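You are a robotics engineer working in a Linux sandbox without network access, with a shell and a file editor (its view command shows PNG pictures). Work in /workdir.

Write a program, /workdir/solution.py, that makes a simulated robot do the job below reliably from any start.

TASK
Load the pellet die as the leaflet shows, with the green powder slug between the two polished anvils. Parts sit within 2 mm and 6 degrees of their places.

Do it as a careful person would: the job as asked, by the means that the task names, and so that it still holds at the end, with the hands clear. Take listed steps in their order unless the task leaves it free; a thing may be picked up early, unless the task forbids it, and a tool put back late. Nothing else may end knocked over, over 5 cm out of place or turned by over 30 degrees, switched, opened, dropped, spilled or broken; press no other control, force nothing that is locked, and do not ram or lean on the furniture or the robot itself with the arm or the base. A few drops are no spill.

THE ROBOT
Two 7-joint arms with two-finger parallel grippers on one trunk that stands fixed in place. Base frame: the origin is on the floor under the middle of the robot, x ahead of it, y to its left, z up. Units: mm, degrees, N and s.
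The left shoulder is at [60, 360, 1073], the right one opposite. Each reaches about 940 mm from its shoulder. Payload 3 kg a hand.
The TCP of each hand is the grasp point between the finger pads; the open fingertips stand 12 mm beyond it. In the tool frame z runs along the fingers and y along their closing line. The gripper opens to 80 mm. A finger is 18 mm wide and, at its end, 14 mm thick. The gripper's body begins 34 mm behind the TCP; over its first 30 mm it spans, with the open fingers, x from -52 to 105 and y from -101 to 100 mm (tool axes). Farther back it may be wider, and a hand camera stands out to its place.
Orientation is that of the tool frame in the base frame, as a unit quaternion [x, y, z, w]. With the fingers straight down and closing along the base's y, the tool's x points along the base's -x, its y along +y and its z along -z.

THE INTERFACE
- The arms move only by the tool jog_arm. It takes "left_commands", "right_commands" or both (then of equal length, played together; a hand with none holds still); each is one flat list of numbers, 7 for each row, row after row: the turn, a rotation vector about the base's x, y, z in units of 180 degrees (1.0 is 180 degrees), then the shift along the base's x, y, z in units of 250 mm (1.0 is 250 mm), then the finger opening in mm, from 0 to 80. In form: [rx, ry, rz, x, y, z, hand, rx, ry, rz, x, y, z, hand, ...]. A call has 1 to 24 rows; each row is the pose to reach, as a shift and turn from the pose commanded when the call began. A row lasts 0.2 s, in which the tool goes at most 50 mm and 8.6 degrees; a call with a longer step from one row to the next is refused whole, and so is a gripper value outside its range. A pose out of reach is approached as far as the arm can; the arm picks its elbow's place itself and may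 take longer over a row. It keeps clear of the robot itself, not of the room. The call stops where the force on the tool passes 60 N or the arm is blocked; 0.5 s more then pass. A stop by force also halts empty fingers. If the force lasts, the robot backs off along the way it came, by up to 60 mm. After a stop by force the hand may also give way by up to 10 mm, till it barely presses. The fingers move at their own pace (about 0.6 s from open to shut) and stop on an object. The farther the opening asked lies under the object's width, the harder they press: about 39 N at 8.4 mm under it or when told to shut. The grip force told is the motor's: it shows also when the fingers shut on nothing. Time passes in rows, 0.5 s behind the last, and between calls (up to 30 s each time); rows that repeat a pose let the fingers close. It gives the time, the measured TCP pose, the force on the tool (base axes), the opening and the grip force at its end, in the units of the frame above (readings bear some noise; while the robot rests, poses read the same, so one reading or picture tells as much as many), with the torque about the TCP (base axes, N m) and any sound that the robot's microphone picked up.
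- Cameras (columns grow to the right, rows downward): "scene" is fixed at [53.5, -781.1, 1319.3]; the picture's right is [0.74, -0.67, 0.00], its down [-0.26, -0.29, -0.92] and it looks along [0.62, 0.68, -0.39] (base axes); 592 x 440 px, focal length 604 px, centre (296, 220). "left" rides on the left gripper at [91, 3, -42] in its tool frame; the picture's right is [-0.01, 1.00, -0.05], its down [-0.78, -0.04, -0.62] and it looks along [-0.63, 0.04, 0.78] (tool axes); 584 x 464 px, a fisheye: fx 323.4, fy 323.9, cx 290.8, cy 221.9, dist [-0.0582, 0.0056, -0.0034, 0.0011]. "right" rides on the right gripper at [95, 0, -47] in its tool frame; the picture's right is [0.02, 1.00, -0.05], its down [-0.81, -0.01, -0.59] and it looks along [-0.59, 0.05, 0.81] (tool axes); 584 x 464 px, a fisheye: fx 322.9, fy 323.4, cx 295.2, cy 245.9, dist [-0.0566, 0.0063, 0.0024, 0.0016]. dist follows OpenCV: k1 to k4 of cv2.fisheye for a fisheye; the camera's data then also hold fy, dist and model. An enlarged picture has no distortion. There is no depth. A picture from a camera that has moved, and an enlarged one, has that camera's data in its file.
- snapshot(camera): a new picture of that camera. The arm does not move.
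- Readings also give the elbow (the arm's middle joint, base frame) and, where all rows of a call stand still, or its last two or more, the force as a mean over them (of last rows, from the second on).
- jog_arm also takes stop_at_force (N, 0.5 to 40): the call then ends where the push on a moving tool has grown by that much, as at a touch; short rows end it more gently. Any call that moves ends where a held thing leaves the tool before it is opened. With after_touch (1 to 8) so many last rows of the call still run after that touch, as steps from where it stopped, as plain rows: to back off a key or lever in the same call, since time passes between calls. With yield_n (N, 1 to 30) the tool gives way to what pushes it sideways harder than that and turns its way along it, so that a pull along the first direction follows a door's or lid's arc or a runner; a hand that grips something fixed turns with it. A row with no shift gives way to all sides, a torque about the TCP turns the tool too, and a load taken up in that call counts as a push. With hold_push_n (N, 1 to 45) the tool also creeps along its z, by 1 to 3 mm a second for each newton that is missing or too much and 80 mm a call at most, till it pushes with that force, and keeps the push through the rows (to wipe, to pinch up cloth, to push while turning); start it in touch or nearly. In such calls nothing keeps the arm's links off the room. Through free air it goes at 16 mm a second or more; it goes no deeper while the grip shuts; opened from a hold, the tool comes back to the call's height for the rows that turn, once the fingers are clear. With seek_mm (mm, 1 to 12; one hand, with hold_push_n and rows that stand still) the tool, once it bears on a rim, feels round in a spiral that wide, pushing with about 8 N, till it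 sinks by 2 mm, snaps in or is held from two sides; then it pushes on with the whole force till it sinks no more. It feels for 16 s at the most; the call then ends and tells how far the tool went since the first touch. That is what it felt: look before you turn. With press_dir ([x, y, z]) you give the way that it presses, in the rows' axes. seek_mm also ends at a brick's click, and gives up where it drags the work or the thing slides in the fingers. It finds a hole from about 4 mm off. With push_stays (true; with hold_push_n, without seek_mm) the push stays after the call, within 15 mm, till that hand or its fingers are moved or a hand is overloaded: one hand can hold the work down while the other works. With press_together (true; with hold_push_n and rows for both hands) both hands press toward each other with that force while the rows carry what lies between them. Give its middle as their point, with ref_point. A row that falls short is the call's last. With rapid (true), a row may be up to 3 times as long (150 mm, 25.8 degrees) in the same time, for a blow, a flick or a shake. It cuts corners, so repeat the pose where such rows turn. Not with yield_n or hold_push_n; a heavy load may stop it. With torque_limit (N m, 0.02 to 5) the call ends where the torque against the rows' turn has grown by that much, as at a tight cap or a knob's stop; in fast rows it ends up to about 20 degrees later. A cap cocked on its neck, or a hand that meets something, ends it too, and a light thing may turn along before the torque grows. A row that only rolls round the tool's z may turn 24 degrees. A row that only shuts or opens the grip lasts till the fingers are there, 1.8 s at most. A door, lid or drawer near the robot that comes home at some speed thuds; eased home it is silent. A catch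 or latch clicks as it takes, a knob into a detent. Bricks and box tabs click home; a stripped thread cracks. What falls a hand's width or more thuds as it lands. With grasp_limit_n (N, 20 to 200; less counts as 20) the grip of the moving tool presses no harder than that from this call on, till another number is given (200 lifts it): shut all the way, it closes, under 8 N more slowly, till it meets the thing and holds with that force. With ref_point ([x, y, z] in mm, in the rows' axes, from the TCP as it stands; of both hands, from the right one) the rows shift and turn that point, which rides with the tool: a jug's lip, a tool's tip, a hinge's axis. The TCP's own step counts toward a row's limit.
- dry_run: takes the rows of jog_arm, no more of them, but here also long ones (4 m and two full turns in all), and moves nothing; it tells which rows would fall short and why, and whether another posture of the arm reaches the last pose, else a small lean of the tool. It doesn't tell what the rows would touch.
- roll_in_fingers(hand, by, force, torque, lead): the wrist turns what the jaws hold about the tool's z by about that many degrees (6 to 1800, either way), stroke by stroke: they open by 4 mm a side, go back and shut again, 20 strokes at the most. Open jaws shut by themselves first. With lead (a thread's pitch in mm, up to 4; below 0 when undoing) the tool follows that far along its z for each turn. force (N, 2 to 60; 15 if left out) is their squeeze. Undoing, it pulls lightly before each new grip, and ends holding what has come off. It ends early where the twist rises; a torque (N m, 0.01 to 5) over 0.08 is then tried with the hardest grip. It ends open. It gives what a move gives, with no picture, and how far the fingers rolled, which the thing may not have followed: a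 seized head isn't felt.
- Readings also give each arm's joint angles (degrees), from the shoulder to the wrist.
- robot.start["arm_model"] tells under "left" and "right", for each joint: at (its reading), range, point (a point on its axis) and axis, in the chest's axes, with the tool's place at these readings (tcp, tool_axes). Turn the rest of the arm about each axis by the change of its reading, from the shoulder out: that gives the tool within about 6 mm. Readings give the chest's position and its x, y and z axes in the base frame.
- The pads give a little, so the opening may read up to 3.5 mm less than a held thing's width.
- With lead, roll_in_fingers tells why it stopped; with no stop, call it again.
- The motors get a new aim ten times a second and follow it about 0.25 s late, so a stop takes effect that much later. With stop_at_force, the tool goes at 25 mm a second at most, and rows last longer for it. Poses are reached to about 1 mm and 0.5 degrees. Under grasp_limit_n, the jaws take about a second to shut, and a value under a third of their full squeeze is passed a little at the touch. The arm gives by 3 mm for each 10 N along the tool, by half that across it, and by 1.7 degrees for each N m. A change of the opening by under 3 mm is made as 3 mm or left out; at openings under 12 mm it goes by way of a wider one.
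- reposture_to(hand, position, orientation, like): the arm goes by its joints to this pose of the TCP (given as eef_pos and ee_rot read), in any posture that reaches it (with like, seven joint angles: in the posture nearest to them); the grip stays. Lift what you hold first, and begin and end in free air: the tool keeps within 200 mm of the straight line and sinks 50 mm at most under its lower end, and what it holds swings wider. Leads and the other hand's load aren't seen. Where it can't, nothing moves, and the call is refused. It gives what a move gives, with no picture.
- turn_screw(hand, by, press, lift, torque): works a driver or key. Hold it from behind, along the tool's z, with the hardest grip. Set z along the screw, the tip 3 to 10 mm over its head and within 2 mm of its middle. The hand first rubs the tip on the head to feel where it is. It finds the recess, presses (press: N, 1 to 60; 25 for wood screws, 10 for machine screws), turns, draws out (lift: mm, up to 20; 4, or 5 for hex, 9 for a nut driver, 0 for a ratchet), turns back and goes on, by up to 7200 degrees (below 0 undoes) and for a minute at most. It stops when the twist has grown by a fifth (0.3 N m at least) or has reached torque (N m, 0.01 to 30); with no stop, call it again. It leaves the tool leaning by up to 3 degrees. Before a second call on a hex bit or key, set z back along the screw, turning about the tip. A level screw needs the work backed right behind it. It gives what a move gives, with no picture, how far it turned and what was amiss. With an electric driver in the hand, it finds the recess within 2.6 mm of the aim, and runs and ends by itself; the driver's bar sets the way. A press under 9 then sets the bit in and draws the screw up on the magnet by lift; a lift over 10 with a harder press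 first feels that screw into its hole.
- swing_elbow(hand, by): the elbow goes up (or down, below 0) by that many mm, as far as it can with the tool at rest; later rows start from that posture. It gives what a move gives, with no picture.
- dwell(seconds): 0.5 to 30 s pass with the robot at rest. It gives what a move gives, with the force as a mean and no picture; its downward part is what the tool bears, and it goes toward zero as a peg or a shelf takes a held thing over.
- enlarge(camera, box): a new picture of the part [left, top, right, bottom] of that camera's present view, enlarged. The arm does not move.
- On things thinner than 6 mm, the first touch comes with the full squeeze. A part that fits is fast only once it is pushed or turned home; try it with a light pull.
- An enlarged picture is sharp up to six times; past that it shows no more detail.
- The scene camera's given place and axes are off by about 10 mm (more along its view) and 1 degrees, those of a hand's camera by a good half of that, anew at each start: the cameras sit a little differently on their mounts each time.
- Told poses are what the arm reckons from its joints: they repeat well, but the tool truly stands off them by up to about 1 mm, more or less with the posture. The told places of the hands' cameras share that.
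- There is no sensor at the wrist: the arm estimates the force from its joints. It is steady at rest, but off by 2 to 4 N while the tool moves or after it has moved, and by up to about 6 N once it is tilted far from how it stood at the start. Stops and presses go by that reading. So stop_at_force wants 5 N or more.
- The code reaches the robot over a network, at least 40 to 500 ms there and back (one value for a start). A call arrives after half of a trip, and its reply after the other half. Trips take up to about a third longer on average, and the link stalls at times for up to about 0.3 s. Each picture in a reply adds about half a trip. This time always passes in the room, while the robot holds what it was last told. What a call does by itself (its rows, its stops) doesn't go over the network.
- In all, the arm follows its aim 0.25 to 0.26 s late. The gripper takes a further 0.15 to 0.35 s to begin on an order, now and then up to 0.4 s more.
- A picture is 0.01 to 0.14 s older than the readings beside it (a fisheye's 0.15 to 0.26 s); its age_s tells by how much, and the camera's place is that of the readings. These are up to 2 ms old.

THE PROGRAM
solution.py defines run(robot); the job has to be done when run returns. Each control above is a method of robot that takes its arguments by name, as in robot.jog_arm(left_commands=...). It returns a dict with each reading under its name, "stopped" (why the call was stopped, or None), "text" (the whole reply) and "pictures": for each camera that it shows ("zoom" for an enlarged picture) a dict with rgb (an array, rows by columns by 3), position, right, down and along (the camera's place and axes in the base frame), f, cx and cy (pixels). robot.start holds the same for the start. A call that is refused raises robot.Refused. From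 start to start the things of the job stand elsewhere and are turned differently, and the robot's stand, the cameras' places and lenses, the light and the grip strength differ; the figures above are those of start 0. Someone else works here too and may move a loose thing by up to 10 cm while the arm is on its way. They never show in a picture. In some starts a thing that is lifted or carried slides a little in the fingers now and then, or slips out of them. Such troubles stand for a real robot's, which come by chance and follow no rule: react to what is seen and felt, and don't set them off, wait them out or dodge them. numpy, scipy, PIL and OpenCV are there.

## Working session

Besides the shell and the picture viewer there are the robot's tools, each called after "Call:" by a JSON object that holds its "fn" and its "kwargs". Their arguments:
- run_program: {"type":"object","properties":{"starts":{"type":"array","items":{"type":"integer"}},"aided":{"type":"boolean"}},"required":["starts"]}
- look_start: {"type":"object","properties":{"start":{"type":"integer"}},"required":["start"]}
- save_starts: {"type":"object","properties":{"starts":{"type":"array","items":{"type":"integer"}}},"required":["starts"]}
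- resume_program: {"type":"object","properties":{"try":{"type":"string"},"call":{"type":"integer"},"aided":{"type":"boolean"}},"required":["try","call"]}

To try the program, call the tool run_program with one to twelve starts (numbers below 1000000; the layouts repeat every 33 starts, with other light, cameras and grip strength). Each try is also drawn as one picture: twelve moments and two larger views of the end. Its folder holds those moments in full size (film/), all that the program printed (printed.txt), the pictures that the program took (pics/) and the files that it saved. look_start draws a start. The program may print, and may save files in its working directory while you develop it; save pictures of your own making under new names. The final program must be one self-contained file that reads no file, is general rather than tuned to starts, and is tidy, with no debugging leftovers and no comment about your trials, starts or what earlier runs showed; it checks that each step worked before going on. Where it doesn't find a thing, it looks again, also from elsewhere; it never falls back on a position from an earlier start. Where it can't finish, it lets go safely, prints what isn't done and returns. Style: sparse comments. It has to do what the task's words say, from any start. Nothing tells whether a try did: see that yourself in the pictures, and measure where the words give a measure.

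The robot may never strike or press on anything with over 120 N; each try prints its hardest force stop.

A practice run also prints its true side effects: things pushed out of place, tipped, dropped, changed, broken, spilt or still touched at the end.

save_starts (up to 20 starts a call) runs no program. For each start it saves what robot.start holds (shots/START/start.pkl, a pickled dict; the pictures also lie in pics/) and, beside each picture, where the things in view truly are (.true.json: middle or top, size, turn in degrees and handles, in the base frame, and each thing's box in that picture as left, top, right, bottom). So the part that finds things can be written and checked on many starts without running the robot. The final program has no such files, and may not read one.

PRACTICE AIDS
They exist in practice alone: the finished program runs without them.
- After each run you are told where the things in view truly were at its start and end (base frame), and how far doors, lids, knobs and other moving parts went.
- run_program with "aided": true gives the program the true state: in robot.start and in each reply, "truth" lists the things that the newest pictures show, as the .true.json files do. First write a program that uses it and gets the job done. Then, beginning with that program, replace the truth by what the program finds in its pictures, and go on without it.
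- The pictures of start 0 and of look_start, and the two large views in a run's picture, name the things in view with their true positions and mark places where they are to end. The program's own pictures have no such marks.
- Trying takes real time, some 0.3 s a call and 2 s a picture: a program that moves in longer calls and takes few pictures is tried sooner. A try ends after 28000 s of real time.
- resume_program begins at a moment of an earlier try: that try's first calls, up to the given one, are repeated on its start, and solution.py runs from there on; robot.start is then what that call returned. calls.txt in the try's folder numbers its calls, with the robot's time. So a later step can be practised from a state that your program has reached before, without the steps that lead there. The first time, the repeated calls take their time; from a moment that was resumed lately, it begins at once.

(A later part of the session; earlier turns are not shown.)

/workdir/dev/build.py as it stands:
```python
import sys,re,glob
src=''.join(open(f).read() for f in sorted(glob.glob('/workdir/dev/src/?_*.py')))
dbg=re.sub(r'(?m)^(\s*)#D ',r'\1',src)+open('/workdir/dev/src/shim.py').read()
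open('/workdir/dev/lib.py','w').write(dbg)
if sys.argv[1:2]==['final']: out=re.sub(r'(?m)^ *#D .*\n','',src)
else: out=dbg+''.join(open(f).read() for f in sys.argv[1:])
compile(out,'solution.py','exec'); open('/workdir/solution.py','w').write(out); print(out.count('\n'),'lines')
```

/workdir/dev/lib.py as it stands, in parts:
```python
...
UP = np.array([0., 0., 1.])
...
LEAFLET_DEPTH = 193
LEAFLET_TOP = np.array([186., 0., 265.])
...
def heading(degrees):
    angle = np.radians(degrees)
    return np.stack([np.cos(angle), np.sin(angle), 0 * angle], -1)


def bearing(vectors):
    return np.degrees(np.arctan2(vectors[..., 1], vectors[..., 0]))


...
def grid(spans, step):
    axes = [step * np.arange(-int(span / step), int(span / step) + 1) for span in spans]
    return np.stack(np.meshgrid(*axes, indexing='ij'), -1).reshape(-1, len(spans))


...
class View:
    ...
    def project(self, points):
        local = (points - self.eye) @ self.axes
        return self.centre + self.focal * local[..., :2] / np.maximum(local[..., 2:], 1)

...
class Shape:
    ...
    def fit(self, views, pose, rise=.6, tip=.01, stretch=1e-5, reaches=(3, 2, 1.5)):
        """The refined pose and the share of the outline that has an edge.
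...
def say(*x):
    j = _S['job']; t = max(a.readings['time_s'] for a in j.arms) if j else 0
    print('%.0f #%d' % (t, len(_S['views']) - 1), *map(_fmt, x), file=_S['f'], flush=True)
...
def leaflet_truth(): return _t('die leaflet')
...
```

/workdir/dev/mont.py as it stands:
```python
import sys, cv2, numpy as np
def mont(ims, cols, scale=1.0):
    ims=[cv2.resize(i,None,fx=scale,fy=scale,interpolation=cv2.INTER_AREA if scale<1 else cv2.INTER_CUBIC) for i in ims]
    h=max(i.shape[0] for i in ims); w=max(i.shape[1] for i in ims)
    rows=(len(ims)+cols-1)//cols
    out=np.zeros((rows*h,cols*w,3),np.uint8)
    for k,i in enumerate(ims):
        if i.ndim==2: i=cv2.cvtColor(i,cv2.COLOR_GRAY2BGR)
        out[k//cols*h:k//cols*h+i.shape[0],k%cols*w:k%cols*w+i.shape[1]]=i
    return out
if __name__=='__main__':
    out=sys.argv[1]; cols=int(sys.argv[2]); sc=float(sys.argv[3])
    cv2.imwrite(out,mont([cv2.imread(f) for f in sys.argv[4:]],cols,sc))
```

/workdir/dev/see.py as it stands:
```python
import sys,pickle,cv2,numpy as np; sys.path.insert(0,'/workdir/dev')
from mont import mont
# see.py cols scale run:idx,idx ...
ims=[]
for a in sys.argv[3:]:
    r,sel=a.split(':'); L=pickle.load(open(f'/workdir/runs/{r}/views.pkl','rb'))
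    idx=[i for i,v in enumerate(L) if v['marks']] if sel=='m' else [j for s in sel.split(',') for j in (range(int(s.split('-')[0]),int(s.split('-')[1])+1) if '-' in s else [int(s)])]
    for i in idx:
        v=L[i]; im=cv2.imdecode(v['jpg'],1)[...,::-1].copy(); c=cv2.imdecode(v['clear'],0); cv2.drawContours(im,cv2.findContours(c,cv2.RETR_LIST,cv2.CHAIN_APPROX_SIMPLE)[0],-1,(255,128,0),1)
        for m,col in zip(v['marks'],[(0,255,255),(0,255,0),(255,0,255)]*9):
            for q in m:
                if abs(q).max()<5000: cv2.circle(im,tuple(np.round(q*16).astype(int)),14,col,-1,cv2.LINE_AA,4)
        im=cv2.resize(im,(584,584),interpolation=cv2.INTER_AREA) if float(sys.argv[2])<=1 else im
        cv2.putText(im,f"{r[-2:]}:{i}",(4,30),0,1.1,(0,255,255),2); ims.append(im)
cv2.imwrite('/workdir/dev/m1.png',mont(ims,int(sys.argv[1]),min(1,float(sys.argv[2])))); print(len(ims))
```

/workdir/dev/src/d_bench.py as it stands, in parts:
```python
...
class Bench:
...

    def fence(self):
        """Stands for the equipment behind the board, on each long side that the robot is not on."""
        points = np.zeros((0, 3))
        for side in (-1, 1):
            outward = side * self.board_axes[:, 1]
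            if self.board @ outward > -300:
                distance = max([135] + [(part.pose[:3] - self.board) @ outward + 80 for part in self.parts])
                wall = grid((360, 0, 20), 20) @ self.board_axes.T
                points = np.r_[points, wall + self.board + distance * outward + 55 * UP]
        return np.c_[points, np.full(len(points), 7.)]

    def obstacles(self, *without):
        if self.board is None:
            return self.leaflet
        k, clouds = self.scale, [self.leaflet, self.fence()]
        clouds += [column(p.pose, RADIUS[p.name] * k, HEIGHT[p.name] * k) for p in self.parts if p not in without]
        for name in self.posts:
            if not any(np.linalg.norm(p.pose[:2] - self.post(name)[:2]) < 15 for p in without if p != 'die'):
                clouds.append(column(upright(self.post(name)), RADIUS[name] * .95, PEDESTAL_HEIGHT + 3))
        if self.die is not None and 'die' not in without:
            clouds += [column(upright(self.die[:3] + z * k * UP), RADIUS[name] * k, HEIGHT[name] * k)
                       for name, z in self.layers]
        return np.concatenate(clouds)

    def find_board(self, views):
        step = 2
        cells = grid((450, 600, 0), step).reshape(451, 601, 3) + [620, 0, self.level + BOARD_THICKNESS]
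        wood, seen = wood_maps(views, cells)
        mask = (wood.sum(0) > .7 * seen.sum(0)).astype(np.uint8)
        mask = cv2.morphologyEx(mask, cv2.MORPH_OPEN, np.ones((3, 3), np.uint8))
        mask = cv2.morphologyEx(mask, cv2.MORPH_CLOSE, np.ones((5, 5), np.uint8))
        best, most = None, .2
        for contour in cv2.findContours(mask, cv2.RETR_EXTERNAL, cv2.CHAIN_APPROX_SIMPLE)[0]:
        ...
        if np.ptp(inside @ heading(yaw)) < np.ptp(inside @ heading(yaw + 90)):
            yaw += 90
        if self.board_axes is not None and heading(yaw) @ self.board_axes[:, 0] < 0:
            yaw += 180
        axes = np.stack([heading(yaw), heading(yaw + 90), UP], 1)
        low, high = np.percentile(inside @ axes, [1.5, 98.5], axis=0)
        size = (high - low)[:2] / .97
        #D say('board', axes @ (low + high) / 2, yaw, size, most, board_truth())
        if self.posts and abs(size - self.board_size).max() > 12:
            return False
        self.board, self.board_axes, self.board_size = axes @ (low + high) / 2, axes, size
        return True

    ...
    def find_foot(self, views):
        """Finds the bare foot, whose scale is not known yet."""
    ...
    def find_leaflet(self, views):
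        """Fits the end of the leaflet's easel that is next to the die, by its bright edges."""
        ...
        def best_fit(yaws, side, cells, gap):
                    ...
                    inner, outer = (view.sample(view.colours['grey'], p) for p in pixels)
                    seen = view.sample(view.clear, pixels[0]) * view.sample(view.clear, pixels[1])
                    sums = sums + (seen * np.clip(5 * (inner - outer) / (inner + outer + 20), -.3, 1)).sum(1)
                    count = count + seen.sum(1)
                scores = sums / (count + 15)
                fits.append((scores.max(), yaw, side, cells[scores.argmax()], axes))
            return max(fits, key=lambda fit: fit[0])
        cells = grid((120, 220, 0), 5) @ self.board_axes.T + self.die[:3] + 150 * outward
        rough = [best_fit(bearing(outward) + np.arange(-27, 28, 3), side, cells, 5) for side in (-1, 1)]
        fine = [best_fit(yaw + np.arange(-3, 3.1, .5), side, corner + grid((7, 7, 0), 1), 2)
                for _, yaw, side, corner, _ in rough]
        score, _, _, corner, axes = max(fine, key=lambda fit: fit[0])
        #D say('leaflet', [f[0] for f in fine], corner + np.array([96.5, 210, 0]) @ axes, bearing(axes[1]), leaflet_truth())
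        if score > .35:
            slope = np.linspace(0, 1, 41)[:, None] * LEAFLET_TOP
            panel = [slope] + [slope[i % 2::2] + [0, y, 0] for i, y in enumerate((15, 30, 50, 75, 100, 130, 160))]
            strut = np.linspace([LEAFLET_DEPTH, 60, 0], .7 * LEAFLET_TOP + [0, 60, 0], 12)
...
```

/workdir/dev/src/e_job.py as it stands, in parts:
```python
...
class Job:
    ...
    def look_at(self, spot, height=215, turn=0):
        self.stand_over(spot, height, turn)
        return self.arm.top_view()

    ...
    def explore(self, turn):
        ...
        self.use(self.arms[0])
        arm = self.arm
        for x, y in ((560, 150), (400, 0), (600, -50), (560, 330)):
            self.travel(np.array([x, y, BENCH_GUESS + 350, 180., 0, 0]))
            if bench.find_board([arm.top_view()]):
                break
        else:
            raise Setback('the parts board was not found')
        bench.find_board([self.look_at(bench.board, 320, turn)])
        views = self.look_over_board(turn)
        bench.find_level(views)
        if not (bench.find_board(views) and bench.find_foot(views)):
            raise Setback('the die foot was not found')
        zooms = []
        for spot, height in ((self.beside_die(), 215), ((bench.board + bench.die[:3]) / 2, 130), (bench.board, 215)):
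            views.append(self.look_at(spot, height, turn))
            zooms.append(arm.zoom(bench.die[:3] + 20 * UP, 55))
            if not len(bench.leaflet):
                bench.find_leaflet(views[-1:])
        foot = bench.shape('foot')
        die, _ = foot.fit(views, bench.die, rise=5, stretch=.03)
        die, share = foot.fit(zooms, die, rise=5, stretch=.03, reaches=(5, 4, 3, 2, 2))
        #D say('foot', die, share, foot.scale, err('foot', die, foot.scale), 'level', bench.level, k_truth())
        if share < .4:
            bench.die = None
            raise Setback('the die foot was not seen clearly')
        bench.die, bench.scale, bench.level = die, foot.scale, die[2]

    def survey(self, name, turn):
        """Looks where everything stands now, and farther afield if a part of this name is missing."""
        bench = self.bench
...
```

Call:
{"fn": "run_program", "kwargs": {"starts": [1,0,2,5], "aided": true}}

```text
start 1: the program ran to its end; ended at 441 s after 302 calls; force stops 0; side effects: none; picture: runs/025_start1/film.png
truly, at the start (base frame, mm): die foot middle [682.0, -169.0, 872.0], turned -14.0 degrees; large seal ring middle [687.0, 146.0, 877.0], turned -169.0 degrees; polished anvil middle [772.0, 0.0, 875.0], turned 179.0 degrees; die barrel middle [761.0, 170.0, 892.0], turned -177.0 degrees; green powder slug middle [681.0, -18.0, 873.0], turned 153.0 degrees; polished anvil middle [712.0, -74.0, 875.0], turned 157.0 degrees; long plunger middle [763.0, -76.0, 893.0], turned -144.0 degrees; small seal ring middle [692.0, 72.0, 877.0], turned 3.0 degrees; die leaflet middle [688.0, -485.0, 988.0], turned -94.0 degrees; die parts board middle [734.0, 47.0, 867.0], turned -87.0 degrees; balance power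 switch middle [888.0, 158.0, 906.0], turned to -7.0 degrees (shut -7.0, open 7.0); balance tare button middle [891.0, 16.0, 907.0], slid to -0.0 (shut 0.0, open 3.0); chalk suspension tube middle [900.0, -433.0, 907.0], turned -107.0 degrees; settled oxide tube middle [878.0, -504.0, 907.0], turned -107.0 degrees; hot plate stirrer speed dial middle [904.0, -236.0, 913.0], turned to 22.0 degrees (shut 0.0, open 240.0); chalk suspension tube middle [922.0, -362.0, 907.0], turned -107.0 degrees
truly, at the end (base frame, mm): die foot middle [682.0, -169.0, 872.0], turned -14.0 degrees; large seal ring middle [680.0, -178.0, 879.0], turned 77.0 degrees; polished anvil middle [680.0, -178.0, 921.0], turned -175.0 degrees; die barrel middle [681.0, -178.0, 908.0], turned -178.0 degrees; green powder slug middle [681.0, -178.0, 906.0], turned 149.0 degrees; long plunger middle [681.0, -178.0, 956.0], turned -164.0 degrees; small seal ring middle [680.0, -178.0, 936.0], turned 13.0 degrees; die leaflet middle [688.0, -485.0, 988.0], turned -94.0 degrees
truly, parts that move: balance power switch turns from -7 (shut) to 7 (open) degrees: -7 at the start, -7 to -7 on the way, -7 at the end; balance tare button slides from 0 (shut) to 3 (open) mm: -0 at the start, -0 to -0 on the way, -0 at the end; hot plate stirrer speed dial turns from 0 (shut) to 240 (open) degrees: 22 at the start, 22 to 22 on the way, 22 at the end; hot plate stirrer heat dial turns from 0 (shut) to 240 (open) degrees: 82.8 at the start, 82.8 to 82.8 on the way, 82.8 at the end; hot plate stirrer power switch turns from -7 (shut) to 7 (open) degrees: -7 at the start, -7 to -7 on the way, -7 at the end; balance pan slides from -1 (shut) to 6 (open) mm: 0 at the start, 0 to 0 on the way, 0 at the end;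 main bench first top drawer slides from 0 (shut) to 370 (open) mm: 28.3 at the start, 28.3 to 28.3 on the way, 28.3 at the end
The die is loaded.

start 0: the program ran to its end; ended at 644 s after 429 calls; force stops 0; side effects: none; picture: runs/025_start0/film.png
truly, at the start (base frame, mm): die foot middle [674.0, -72.0, 864.0], turned -161.0 degrees; large seal ring middle [661.0, 263.0, 869.0], turned -4.0 degrees; polished anvil middle [629.0, 105.0, 866.0], turned -113.0 degrees; die barrel middle [762.0, 256.0, 881.0], turned 99.0 degrees; green powder slug middle [667.0, 59.0, 864.0], turned -169.0 degrees; polished anvil middle [728.0, 99.0, 866.0], turned -60.0 degrees; long plunger middle [716.0, 31.0, 882.0], turned -51.0 degrees; small seal ring middle [658.0, 180.0, 869.0], turned -7.0 degrees; die leaflet middle [686.0, -392.0, 982.0], turned -90.0 degrees; die parts board middle [700.0, 147.0, 860.0], turned -92.0 degrees; balance power switch middle [907.0, 251.0, 895.0], turned to -7.0 degrees (shut -7.0, open 7.0); balance tare button middle [909.0, 122.0, 896.0], slid to -0.0 (shut 0.0, open 3.0); chalk suspension tube middle [875.0, -228.0, 902.0], turned -90.0 degrees; chalk suspension tube middle [876.0, -305.0, 902.0], turned -90.0 degrees; hot plate stirrer speed dial middle [896.0, -123.0, 902.0], turned to 101.3 degrees (shut 0.0, open 240.0)
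truly, at the end (base frame, mm): die foot middle [675.0, -71.0, 864.0], turned -161.0 degrees; large seal ring middle [673.0, -63.0, 870.0], turned -32.0 degrees; die barrel middle [673.0, -63.0, 896.0], turned 72.0 degrees; long plunger middle [673.0, -63.0, 939.0], turned -52.0 degrees; small seal ring middle [673.0, -63.0, 921.0], turned -8.0 degrees; die leaflet middle [686.0, -392.0, 982.0], turned -90.0 degrees
truly, parts that move: balance power switch turns from -7 (shut) to 7 (open) degrees: -7 at the start, -7 to -7 on the way, -7 at the end; balance tare button slides from 0 (shut) to 3 (open) mm: -0 at the start, -0 to -0 on the way, -0 at the end; hot plate stirrer speed dial turns from 0 (shut) to 240 (open) degrees: 101.3 at the start, 101.3 to 101.3 on the way, 101.3 at the end; hot plate stirrer heat dial turns from 0 (shut) to 240 (open) degrees: 200.2 at the start, 200.2 to 200.2 on the way, 200.2 at the end; hot plate stirrer power switch turns from -7 (shut) to 7 (open) degrees: -7 at the start, -7 to -7 on the way, -7 at the end; balance pan slides from -1 (shut) to 6 (open) mm: -0 at the start, -0 to -0 on the way, -0 at the end; main bench first top drawer slides from 0 (shut) to 370 (open) mm: 0 at the start, 0 to 0 on the way, 0 at the end
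The die is loaded.

start 2: the program ran to its end; ended at 430 s after 288 calls; force stops 0; side effects: none; picture: runs/025_start2/film.png
truly, at the start (base frame, mm): die foot middle [706.0, -221.0, 860.0], turned 143.0 degrees; large seal ring middle [710.0, 159.0, 864.0], turned -2.0 degrees; polished anvil middle [681.0, 35.0, 862.0], turned 156.0 degrees; die barrel middle [790.0, 159.0, 878.0], turned 3.0 degrees; green powder slug middle [678.0, -48.0, 860.0], turned -68.0 degrees; polished anvil middle [784.0, 26.0, 862.0], turned 152.0 degrees; long plunger middle [747.0, -56.0, 879.0], turned 133.0 degrees; small seal ring middle [698.0, 81.0, 864.0], turned 171.0 degrees; die leaflet middle [662.0, -489.0, 978.0], turned -95.0 degrees; chalk suspension tube middle [854.0, -424.0, 897.0], turned -97.0 degrees; chalk suspension tube middle [862.0, -350.0, 897.0], turned -97.0 degrees; settled oxide tube middle [845.0, -499.0, 897.0], turned -97.0 degrees; die parts board middle [735.0, 46.0, 855.0], turned -99.0 degrees; wax tube middle [841.0, -536.0, 897.0], turned -97.0 degrees; yellow tube rack middle [852.0, -443.0, 869.0], turned -97.0 degrees
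truly, at the end (base frame, mm): die foot middle [706.0, -221.0, 860.0], turned 143.0 degrees; large seal ring middle [712.0, -214.0, 867.0], turned -114.0 degrees; polished anvil middle [712.0, -214.0, 878.0], turned 151.0 degrees; die barrel middle [712.0, -215.0, 893.0], turned -12.0 degrees; green powder slug middle [712.0, -214.0, 892.0], turned -108.0 degrees; polished anvil middle [712.0, -215.0, 905.0], turned 65.0 degrees; long plunger middle [712.0, -214.0, 937.0], turned 82.0 degrees; small seal ring middle [712.0, -214.0, 918.0], turned 132.0 degrees; die leaflet middle [662.0, -489.0, 978.0], turned -95.0 degrees
truly, parts that move: balance tare button slides from 0 (shut) to 3 (open) mm: -0 at the start, -0 to -0 on the way, -0 at the end; balance power switch turns from -7 (shut) to 7 (open) degrees: -7 at the start, -7 to -7 on the way, -7 at the end; hot plate stirrer heat dial turns from 0 (shut) to 240 (open) degrees: 107.9 at the start, 107.9 to 107.9 on the way, 107.9 at the end; hot plate stirrer power switch turns from -7 (shut) to 7 (open) degrees: -7 at the start, -7 to -7 on the way, -7 at the end; balance pan slides from -1 (shut) to 6 (open) mm: -0 at the start, -0 to -0 on the way, -0 at the end; hot plate stirrer speed dial turns from 0 (shut) to 240 (open) degrees: 6 at the start, 6 to 6 on the way, 6 at the end; main bench first top drawer slides from 0 (shut) to 370 (open) mm: 0 at the start, 0 to 0 on the way, 0 at the end
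The die is loaded.

start 5: the program ran to its end; ended at 108 s after 82 calls; force stops 0; side effects: none; picture: runs/025_start5/film.png
truly, at the start (base frame, mm): die foot middle [741.0, -18.0, 873.0], turned 108.0 degrees; large seal ring middle [412.0, -106.0, 878.0], turned 95.0 degrees; polished anvil middle [527.0, 19.0, 875.0], turned -66.0 degrees; die barrel middle [378.0, -48.0, 891.0], turned -157.0 degrees; green powder slug middle [595.0, -28.0, 873.0], turned -123.0 degrees; polished anvil middle [535.0, -64.0, 875.0], turned 19.0 degrees; long plunger middle [604.0, 40.0, 892.0], turned 18.0 degrees; small seal ring middle [484.0, -74.0, 878.0], turned 94.0 degrees; hot plate stirrer heat dial middle [633.0, 194.0, 917.0], turned to 163.2 degrees (shut 0.0, open 240.0); balance tare button middle [503.0, 185.0, 905.0], slid to -0.0 (shut 0.0, open 3.0); hot plate stirrer power switch middle [685.0, 209.0, 909.0], turned to -7.0 degrees (shut -7.0, open 7.0); balance pan middle [397.0, 290.0, 938.0], slid to -0.0 (shut -1.0, open 6.0); balance power switch middle [379.0, 139.0, 905.0], turned to -7.0 degrees (shut -7.0, open 7.0); hot plate stirrer speed dial middle [738.0, 223.0, 917.0], turned to 34.4 degrees (shut 0.0, open 240.0); hot plate stirrer middle [655.0, 321.0, 1047.0], turned 15.0 degrees; balance middle [410.0, 253.0, 892.0], turned 19.0 degrees
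truly, at the end (base frame, mm): die foot middle [741.0, -18.0, 873.0], turned 108.0 degrees; large seal ring middle [412.0, -106.0, 878.0], turned 95.0 degrees; polished anvil middle [527.0, 19.0, 875.0], turned -66.0 degrees; die barrel middle [378.0, -48.0, 891.0], turned -157.0 degrees; green powder slug middle [595.0, -28.0, 873.0], turned -123.0 degrees; polished anvil middle [535.0, -64.0, 875.0], turned 19.0 degrees; long plunger middle [604.0, 40.0, 892.0], turned 18.0 degrees; small seal ring middle [484.0, -74.0, 878.0], turned 94.0 degrees; balance pan middle [397.0, 290.0, 938.0], slid to -0.0 (shut -1.0, open 6.0); balance middle [410.0, 253.0, 892.0], turned 19.0 degrees; balance tare button middle [503.0, 185.0, 905.0], slid to -0.0 (shut 0.0, open 3.0); balance power switch middle [379.0, 139.0, 905.0], turned to -7.0 degrees (shut -7.0, open 7.0); hot plate stirrer middle [655.0, 321.0, 1047.0], turned 15.0 degrees; hot plate stirrer heat dial middle [633.0, 194.0, 917.0], turned to 163.2 degrees (shut 0.0, open 240.0)
truly, parts that move: hot plate stirrer heat dial turns from 0 (shut) to 240 (open) degrees: 163.2 at the start, 163.2 to 163.2 on the way, 163.2 at the end; balance tare button slides from 0 (shut) to 3 (open) mm: -0 at the start, -0 to -0 on the way, -0 at the end; hot plate stirrer power switch turns from -7 (shut) to 7 (open) degrees: -7 at the start, -7 to -7 on the way, -7 at the end; balance pan slides from -1 (shut) to 6 (open) mm: -0 at the start, -0 to -0 on the way, -0 at the end; balance power switch turns from -7 (shut) to 7 (open) degrees: -7 at the start, -7 to -7 on the way, -7 at the end; hot plate stirrer speed dial turns from 0 (shut) to 240 (open) degrees: 34.4 at the start, 34.4 to 34.4 on the way, 34.4 at the end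; main bench first top drawer slides from 0 (shut) to 370 (open) mm: 61.5 at the start, 61.5 to 61.5 on the way, 61.5 at the end
Trying again: the large ring is out of reach.
Trying again: the large ring is out of reach.
Trying again: the large ring is out of reach.
Trying again: the large ring is out of reach.
Trying again: the large ring is out of reach.
Trying again: the large ring is out of reach.
Trying again: the large ring is out of reach.
Trying again: the large ring is out of reach.
Not done: large ring, anvil, barrel, slug, anvil, plunger, small ring
```

```bash
cd /workdir && python3 dev/sum.py 25
```

```text
== 025_start0 644 #62 cpu 18.59 | The die is loaded.
    la/l0/0.:...:...:.....^ [#13 STOP the force on the tool changed ]...^.....^ [#17 STOP the force on the tool changed ]P...:....^......^...:...^ an/l0/0 ba/l0/0 sl/l0/0 an/l0/0 pl/l0/0 sm/l0/0...:..........^...^
== 025_start1 441 #55 cpu 17.43 | The die is loaded.
    la/r-8/3..^...^.......^ an/r-8/1 ba/l18/3 sl/r0/1 {#34 inspect 0.90 -2.2 1.0 0.6} an/r18/2 pl/r0/0 sm/r0/0......:..:.:.^
== 025_start2 430 #56 cpu 17.51 | The die is loaded.
    la/r-15/9:....:....:....^ an/r0/2 ba/l0/6> ba/r0/1 sl/r0/0 an/r-8/2 pl/r0/0 sm/r0/1..^
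== 025_start5 108 #25 cpu 27.15 | Not done: large ring, anvil, barrel, slug, anvil, plunger, small ring
    {#9 foot  0.1 0.7 -2.0} la/l0/inf [#11 SETBA the large ring is out of reach] la/l0/inf [#13 SETBA the large ring is out of reach] la/l0/inf [#15 SETBA the large ring is out of reach] la/l0/inf [#17 SETBA the large ring is out of reach] la/l0/inf [#19 SETBA the large ring is out of reach] la/l0/inf [#21 SETBA the large ring is out of reach] la/l0/inf [#23 SETBA the large ring is out of reach] la/l0/inf [#25 SETBA the large ring is out of reach]
```

```bash
cd /workdir && grep -v " route " runs/025_start5/out.txt | sed -n 1,26p | cut -c1-170; python3 dev/see.py 4 0.7 025_start5:0-11; grep -E "#34" runs/025_start1/out.txt | cut -c1-150
```

```text
7 #-1 mount left [-1.2 1.8 -6.6 0.1 0.0 -0.1] 0.858
10 #0 board [513.9 -22.1 860.0] 23.50 [258.7 147.8] 0.801 None
14 #1 board [496.4 -28.1 860.0] 23.50 [297.7 147.9] 0.853 [[496.0 -28.00 868.0] 24.00 [296.0 144.0] 0]
20 #3 board [493.8 -20.8 876.0] 24.00 [274.4 138.3] 0.728 [[496.0 -28.00 868.0] 24.00 [296.0 144.0] 0]
20 #3 find foot [48.5 48.4 47.8 47.2] ERR[-6.9 5.5 3.0]
20 #3 find foot [53.4 53.3 53.0 50.8] ERR[-6.0 5.2 2.6]
20 #3 find foot [55.9 53.3 52.2 51.9] ERR[-6.3 3.1 4.2]
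20 #3 find foot [52.6 50.5 48.9 48.7] ERR[-6.7 3.0 4.8]
20 #3 find foot [45.0 44.7 43.9 27.5] ERR[-4.8 4.5 5.4]
20 #3 find foot [42.1 38.1 27.1 26.5] ERR[-4.6 3.0 5.0]
27 #5 leaflet [0.347 0.333] [1023.9 32.1 862.0] 8.00 None
31 #7 leaflet [0.411 0.405] [1020.8 29.6 862.0] 7.50 None
34 #9 foot [749.2 -14.7 855.6 0.0 -0.0] 0.853 0.991 ERR[0.1 0.7 -2.0] level 866 0.988
40 #11 board [503.5 -22.1 865.6] 23.50 [273.7 144.0] 0.752 [[496.0 -28.00 868.0] 24.00 [296.0 144.0] 0]
40 #11 weigh die 0.561 ERR[1.1 0.7 -1.0]
40 #11 find small ring [73.7 73.7 70.9 70.7] ERR[-1.3 1.3 -1.9] yaw 94
40 #11 find slug [75.0 74.9 49.2 45.2] ERR[-1.4 1.3 -0.5]
40 #11 find barrel [63.3 61.8 56.8 49.1] ERR[-1.3 0.4 -2.6]
40 #11 find large ring [73.3 72.5 71.4 69.9] ERR[-0.8 -0.4 -2.9] yaw 95
40 #11 find plunger [73.7 71.6 28.2 21.6] ERR[-1.3 0.7 -1.6]
40 #11 find anvil [67.0 59.3 26.0 25.7] ERR[-0.6 -0.1 -2.5]
40 #11 find anvil [59.3 26.0 25.7 24.0] ERR[-0.7 1.6 -0.5]
40 #11 PLAN large ring inf left [411.2 -106.4 873.6 0.0 0.0] lean 0 yaws -69.49 -44.96 None
40 #11 SETBACK the large ring is out of reach
48 #13 board [504.0 -21.4 865.6] 23.50 [272.2 143.9] 0.751 [[496.0 -28.00 868.0] 24.00 [296.0 144.0] 0]
48 #13 weigh die 0.577 ERR[-1.9 1.7 -3.0]
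12
257 #34 inspect slug [679.8 -17.0 867.3 0.0 0.0] share 0.900 colour 1.000 moved [-1.5 0.8 1.4] ERR[-2.2 1.0 0.6]
262 #34 gripped 18.90 36.00 20.38
```

View /workdir/dev/m1.png

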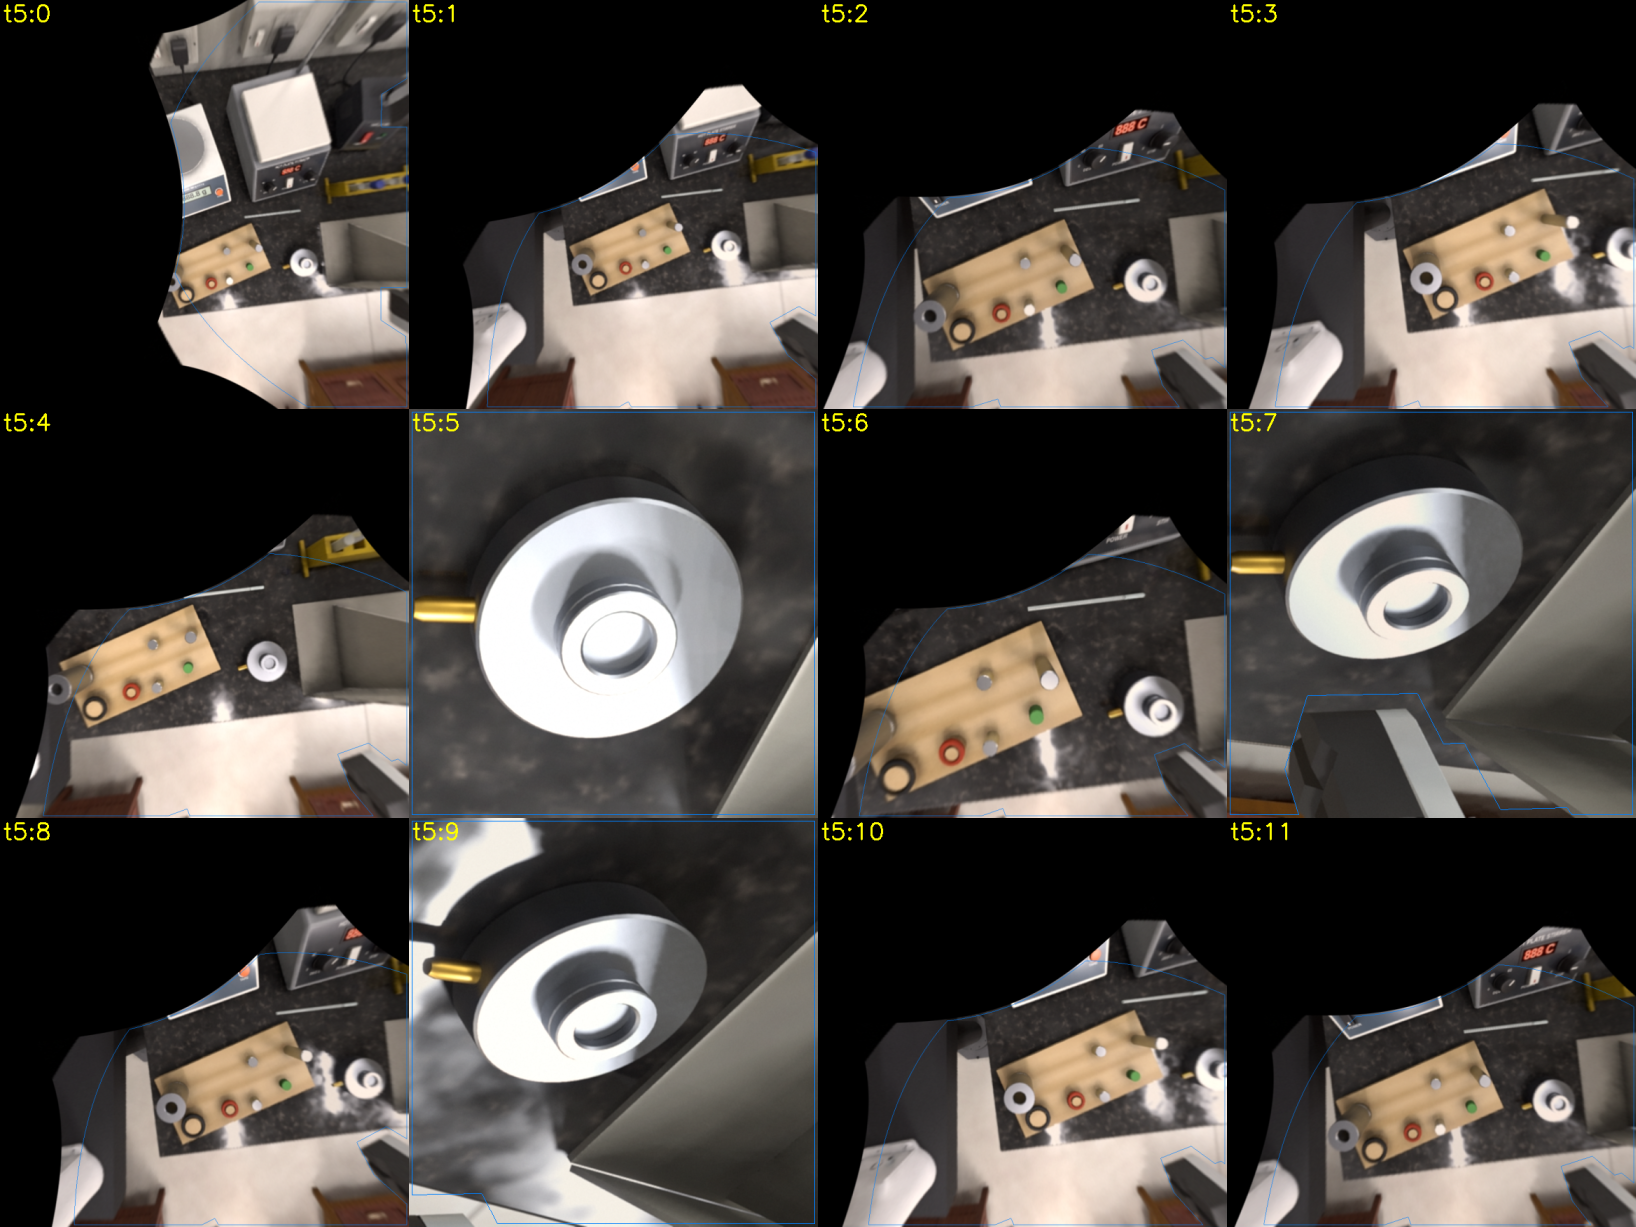

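```bash
cd /workdir && python3 - <<'E'
p='dev/src/d_bench.py'; s=open(p).read()
a=s.index("    def fence("); b=s.index("    def obstacles(")
s=s[:a]+'''    def may_be_back(self, direction):
        """The robot stands at the bench's front or at its end, and then either side may be the back."""
        return self.board @ direction > -350

    def fence(self):
        """Stands for the equipment behind the board."""
        points = np.zeros((0, 3))
        things = [part.pose for part in self.parts] + [self.die] * (self.die is not None)
        for outward in filter(self.may_be_back, np.outer([-1, 1], self.board_axes[:, 1])):
            distance = max([135] + [(pose[:3] - self.board) @ outward + 85 for pose in things])
            wall = grid((360, 0, 20), 20) @ self.board_axes.T
            points = np.r_[points, wall + self.board + distance * outward + 55 * UP]
        return np.c_[points, np.full(len(points), 7.)]

'''+s[b:]
s=s.replace("def find_board(self, views):","def find_board(self, views, known_size=False):")
s=s.replace("if self.posts and abs(size - self.board_size).max() > 12:","if known_size and abs(size - self.board_size).max() > 10:")
a=s.index("        rough = [best_fit(")
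s=s[:a]+'''        sides = [side for side in (-1, 1) if self.may_be_back(heading(bearing(outward) + 90 * side))]
        rough = [best_fit(bearing(outward) + np.arange(-27, 28, 3), side, cells, 5) for side in sides]
        fine = [best_fit(yaw + np.arange(-3, 3.1, .5), side, corner + grid((7, 7, 0), 1), 2)
                for _, yaw, side, corner, _ in rough]
        best = max(fit[0] for fit in fine)
        #D for f in fine: say('leaflet', f[0], f[3] + np.array([96.5, 210, 0]) @ f[4], bearing(f[4][1]), leaflet_truth())
        slope = np.linspace(0, 1, 41)[:, None] * LEAFLET_TOP
        panel = [slope] + [slope[i % 2::2] + [0, y, 0] for i, y in enumerate((15, 30, 50, 75, 100, 130, 160))]
        strut = np.linspace([LEAFLET_DEPTH, 60, 0], .7 * LEAFLET_TOP + [0, 60, 0], 12)
        easel = np.concatenate(panel + [strut, (strut + [0, 60, 0]) / 2])
        if best > .3:
            points = np.concatenate([easel @ axes + corner for score, _, _, corner, axes in fine if score > .8 * best])
            self.leaflet = np.c_[points, np.full(len(points), 7.)]
            #D for v in views: v.rec['marks'].append(v.project(points))
        return best > .3


'''
open(p,'w').write(s)
p='dev/src/e_job.py'; s=open(p).read()
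s=s.replace("""        bench.find_board([self.look_at(bench.board, 320, turn)])
""","""        overview = [self.look_at(bench.board, 320, turn)]
        bench.find_board(overview)
""")
s=s.replace("""        if not (bench.find_board(views) and bench.find_foot(views)):""","""        if not (bench.find_board(overview) and bench.find_foot(views + overview)):""")
s=s.replace("""        bench.die, bench.scale, bench.level = die, foot.scale, die[2]
""","""        bench.die, bench.scale, bench.level = die, foot.scale, die[2]
        bench.find_board(overview)
        bench.find_leaflet(views[2:] + overview)
""")
s=s.replace("""        bench.find_board(views)
        across""","""        bench.find_board(views, known_size=True)
        across""")
open(p,'w').write(s)
E
python3 dev/build.py
```

```text
1306 lines
```

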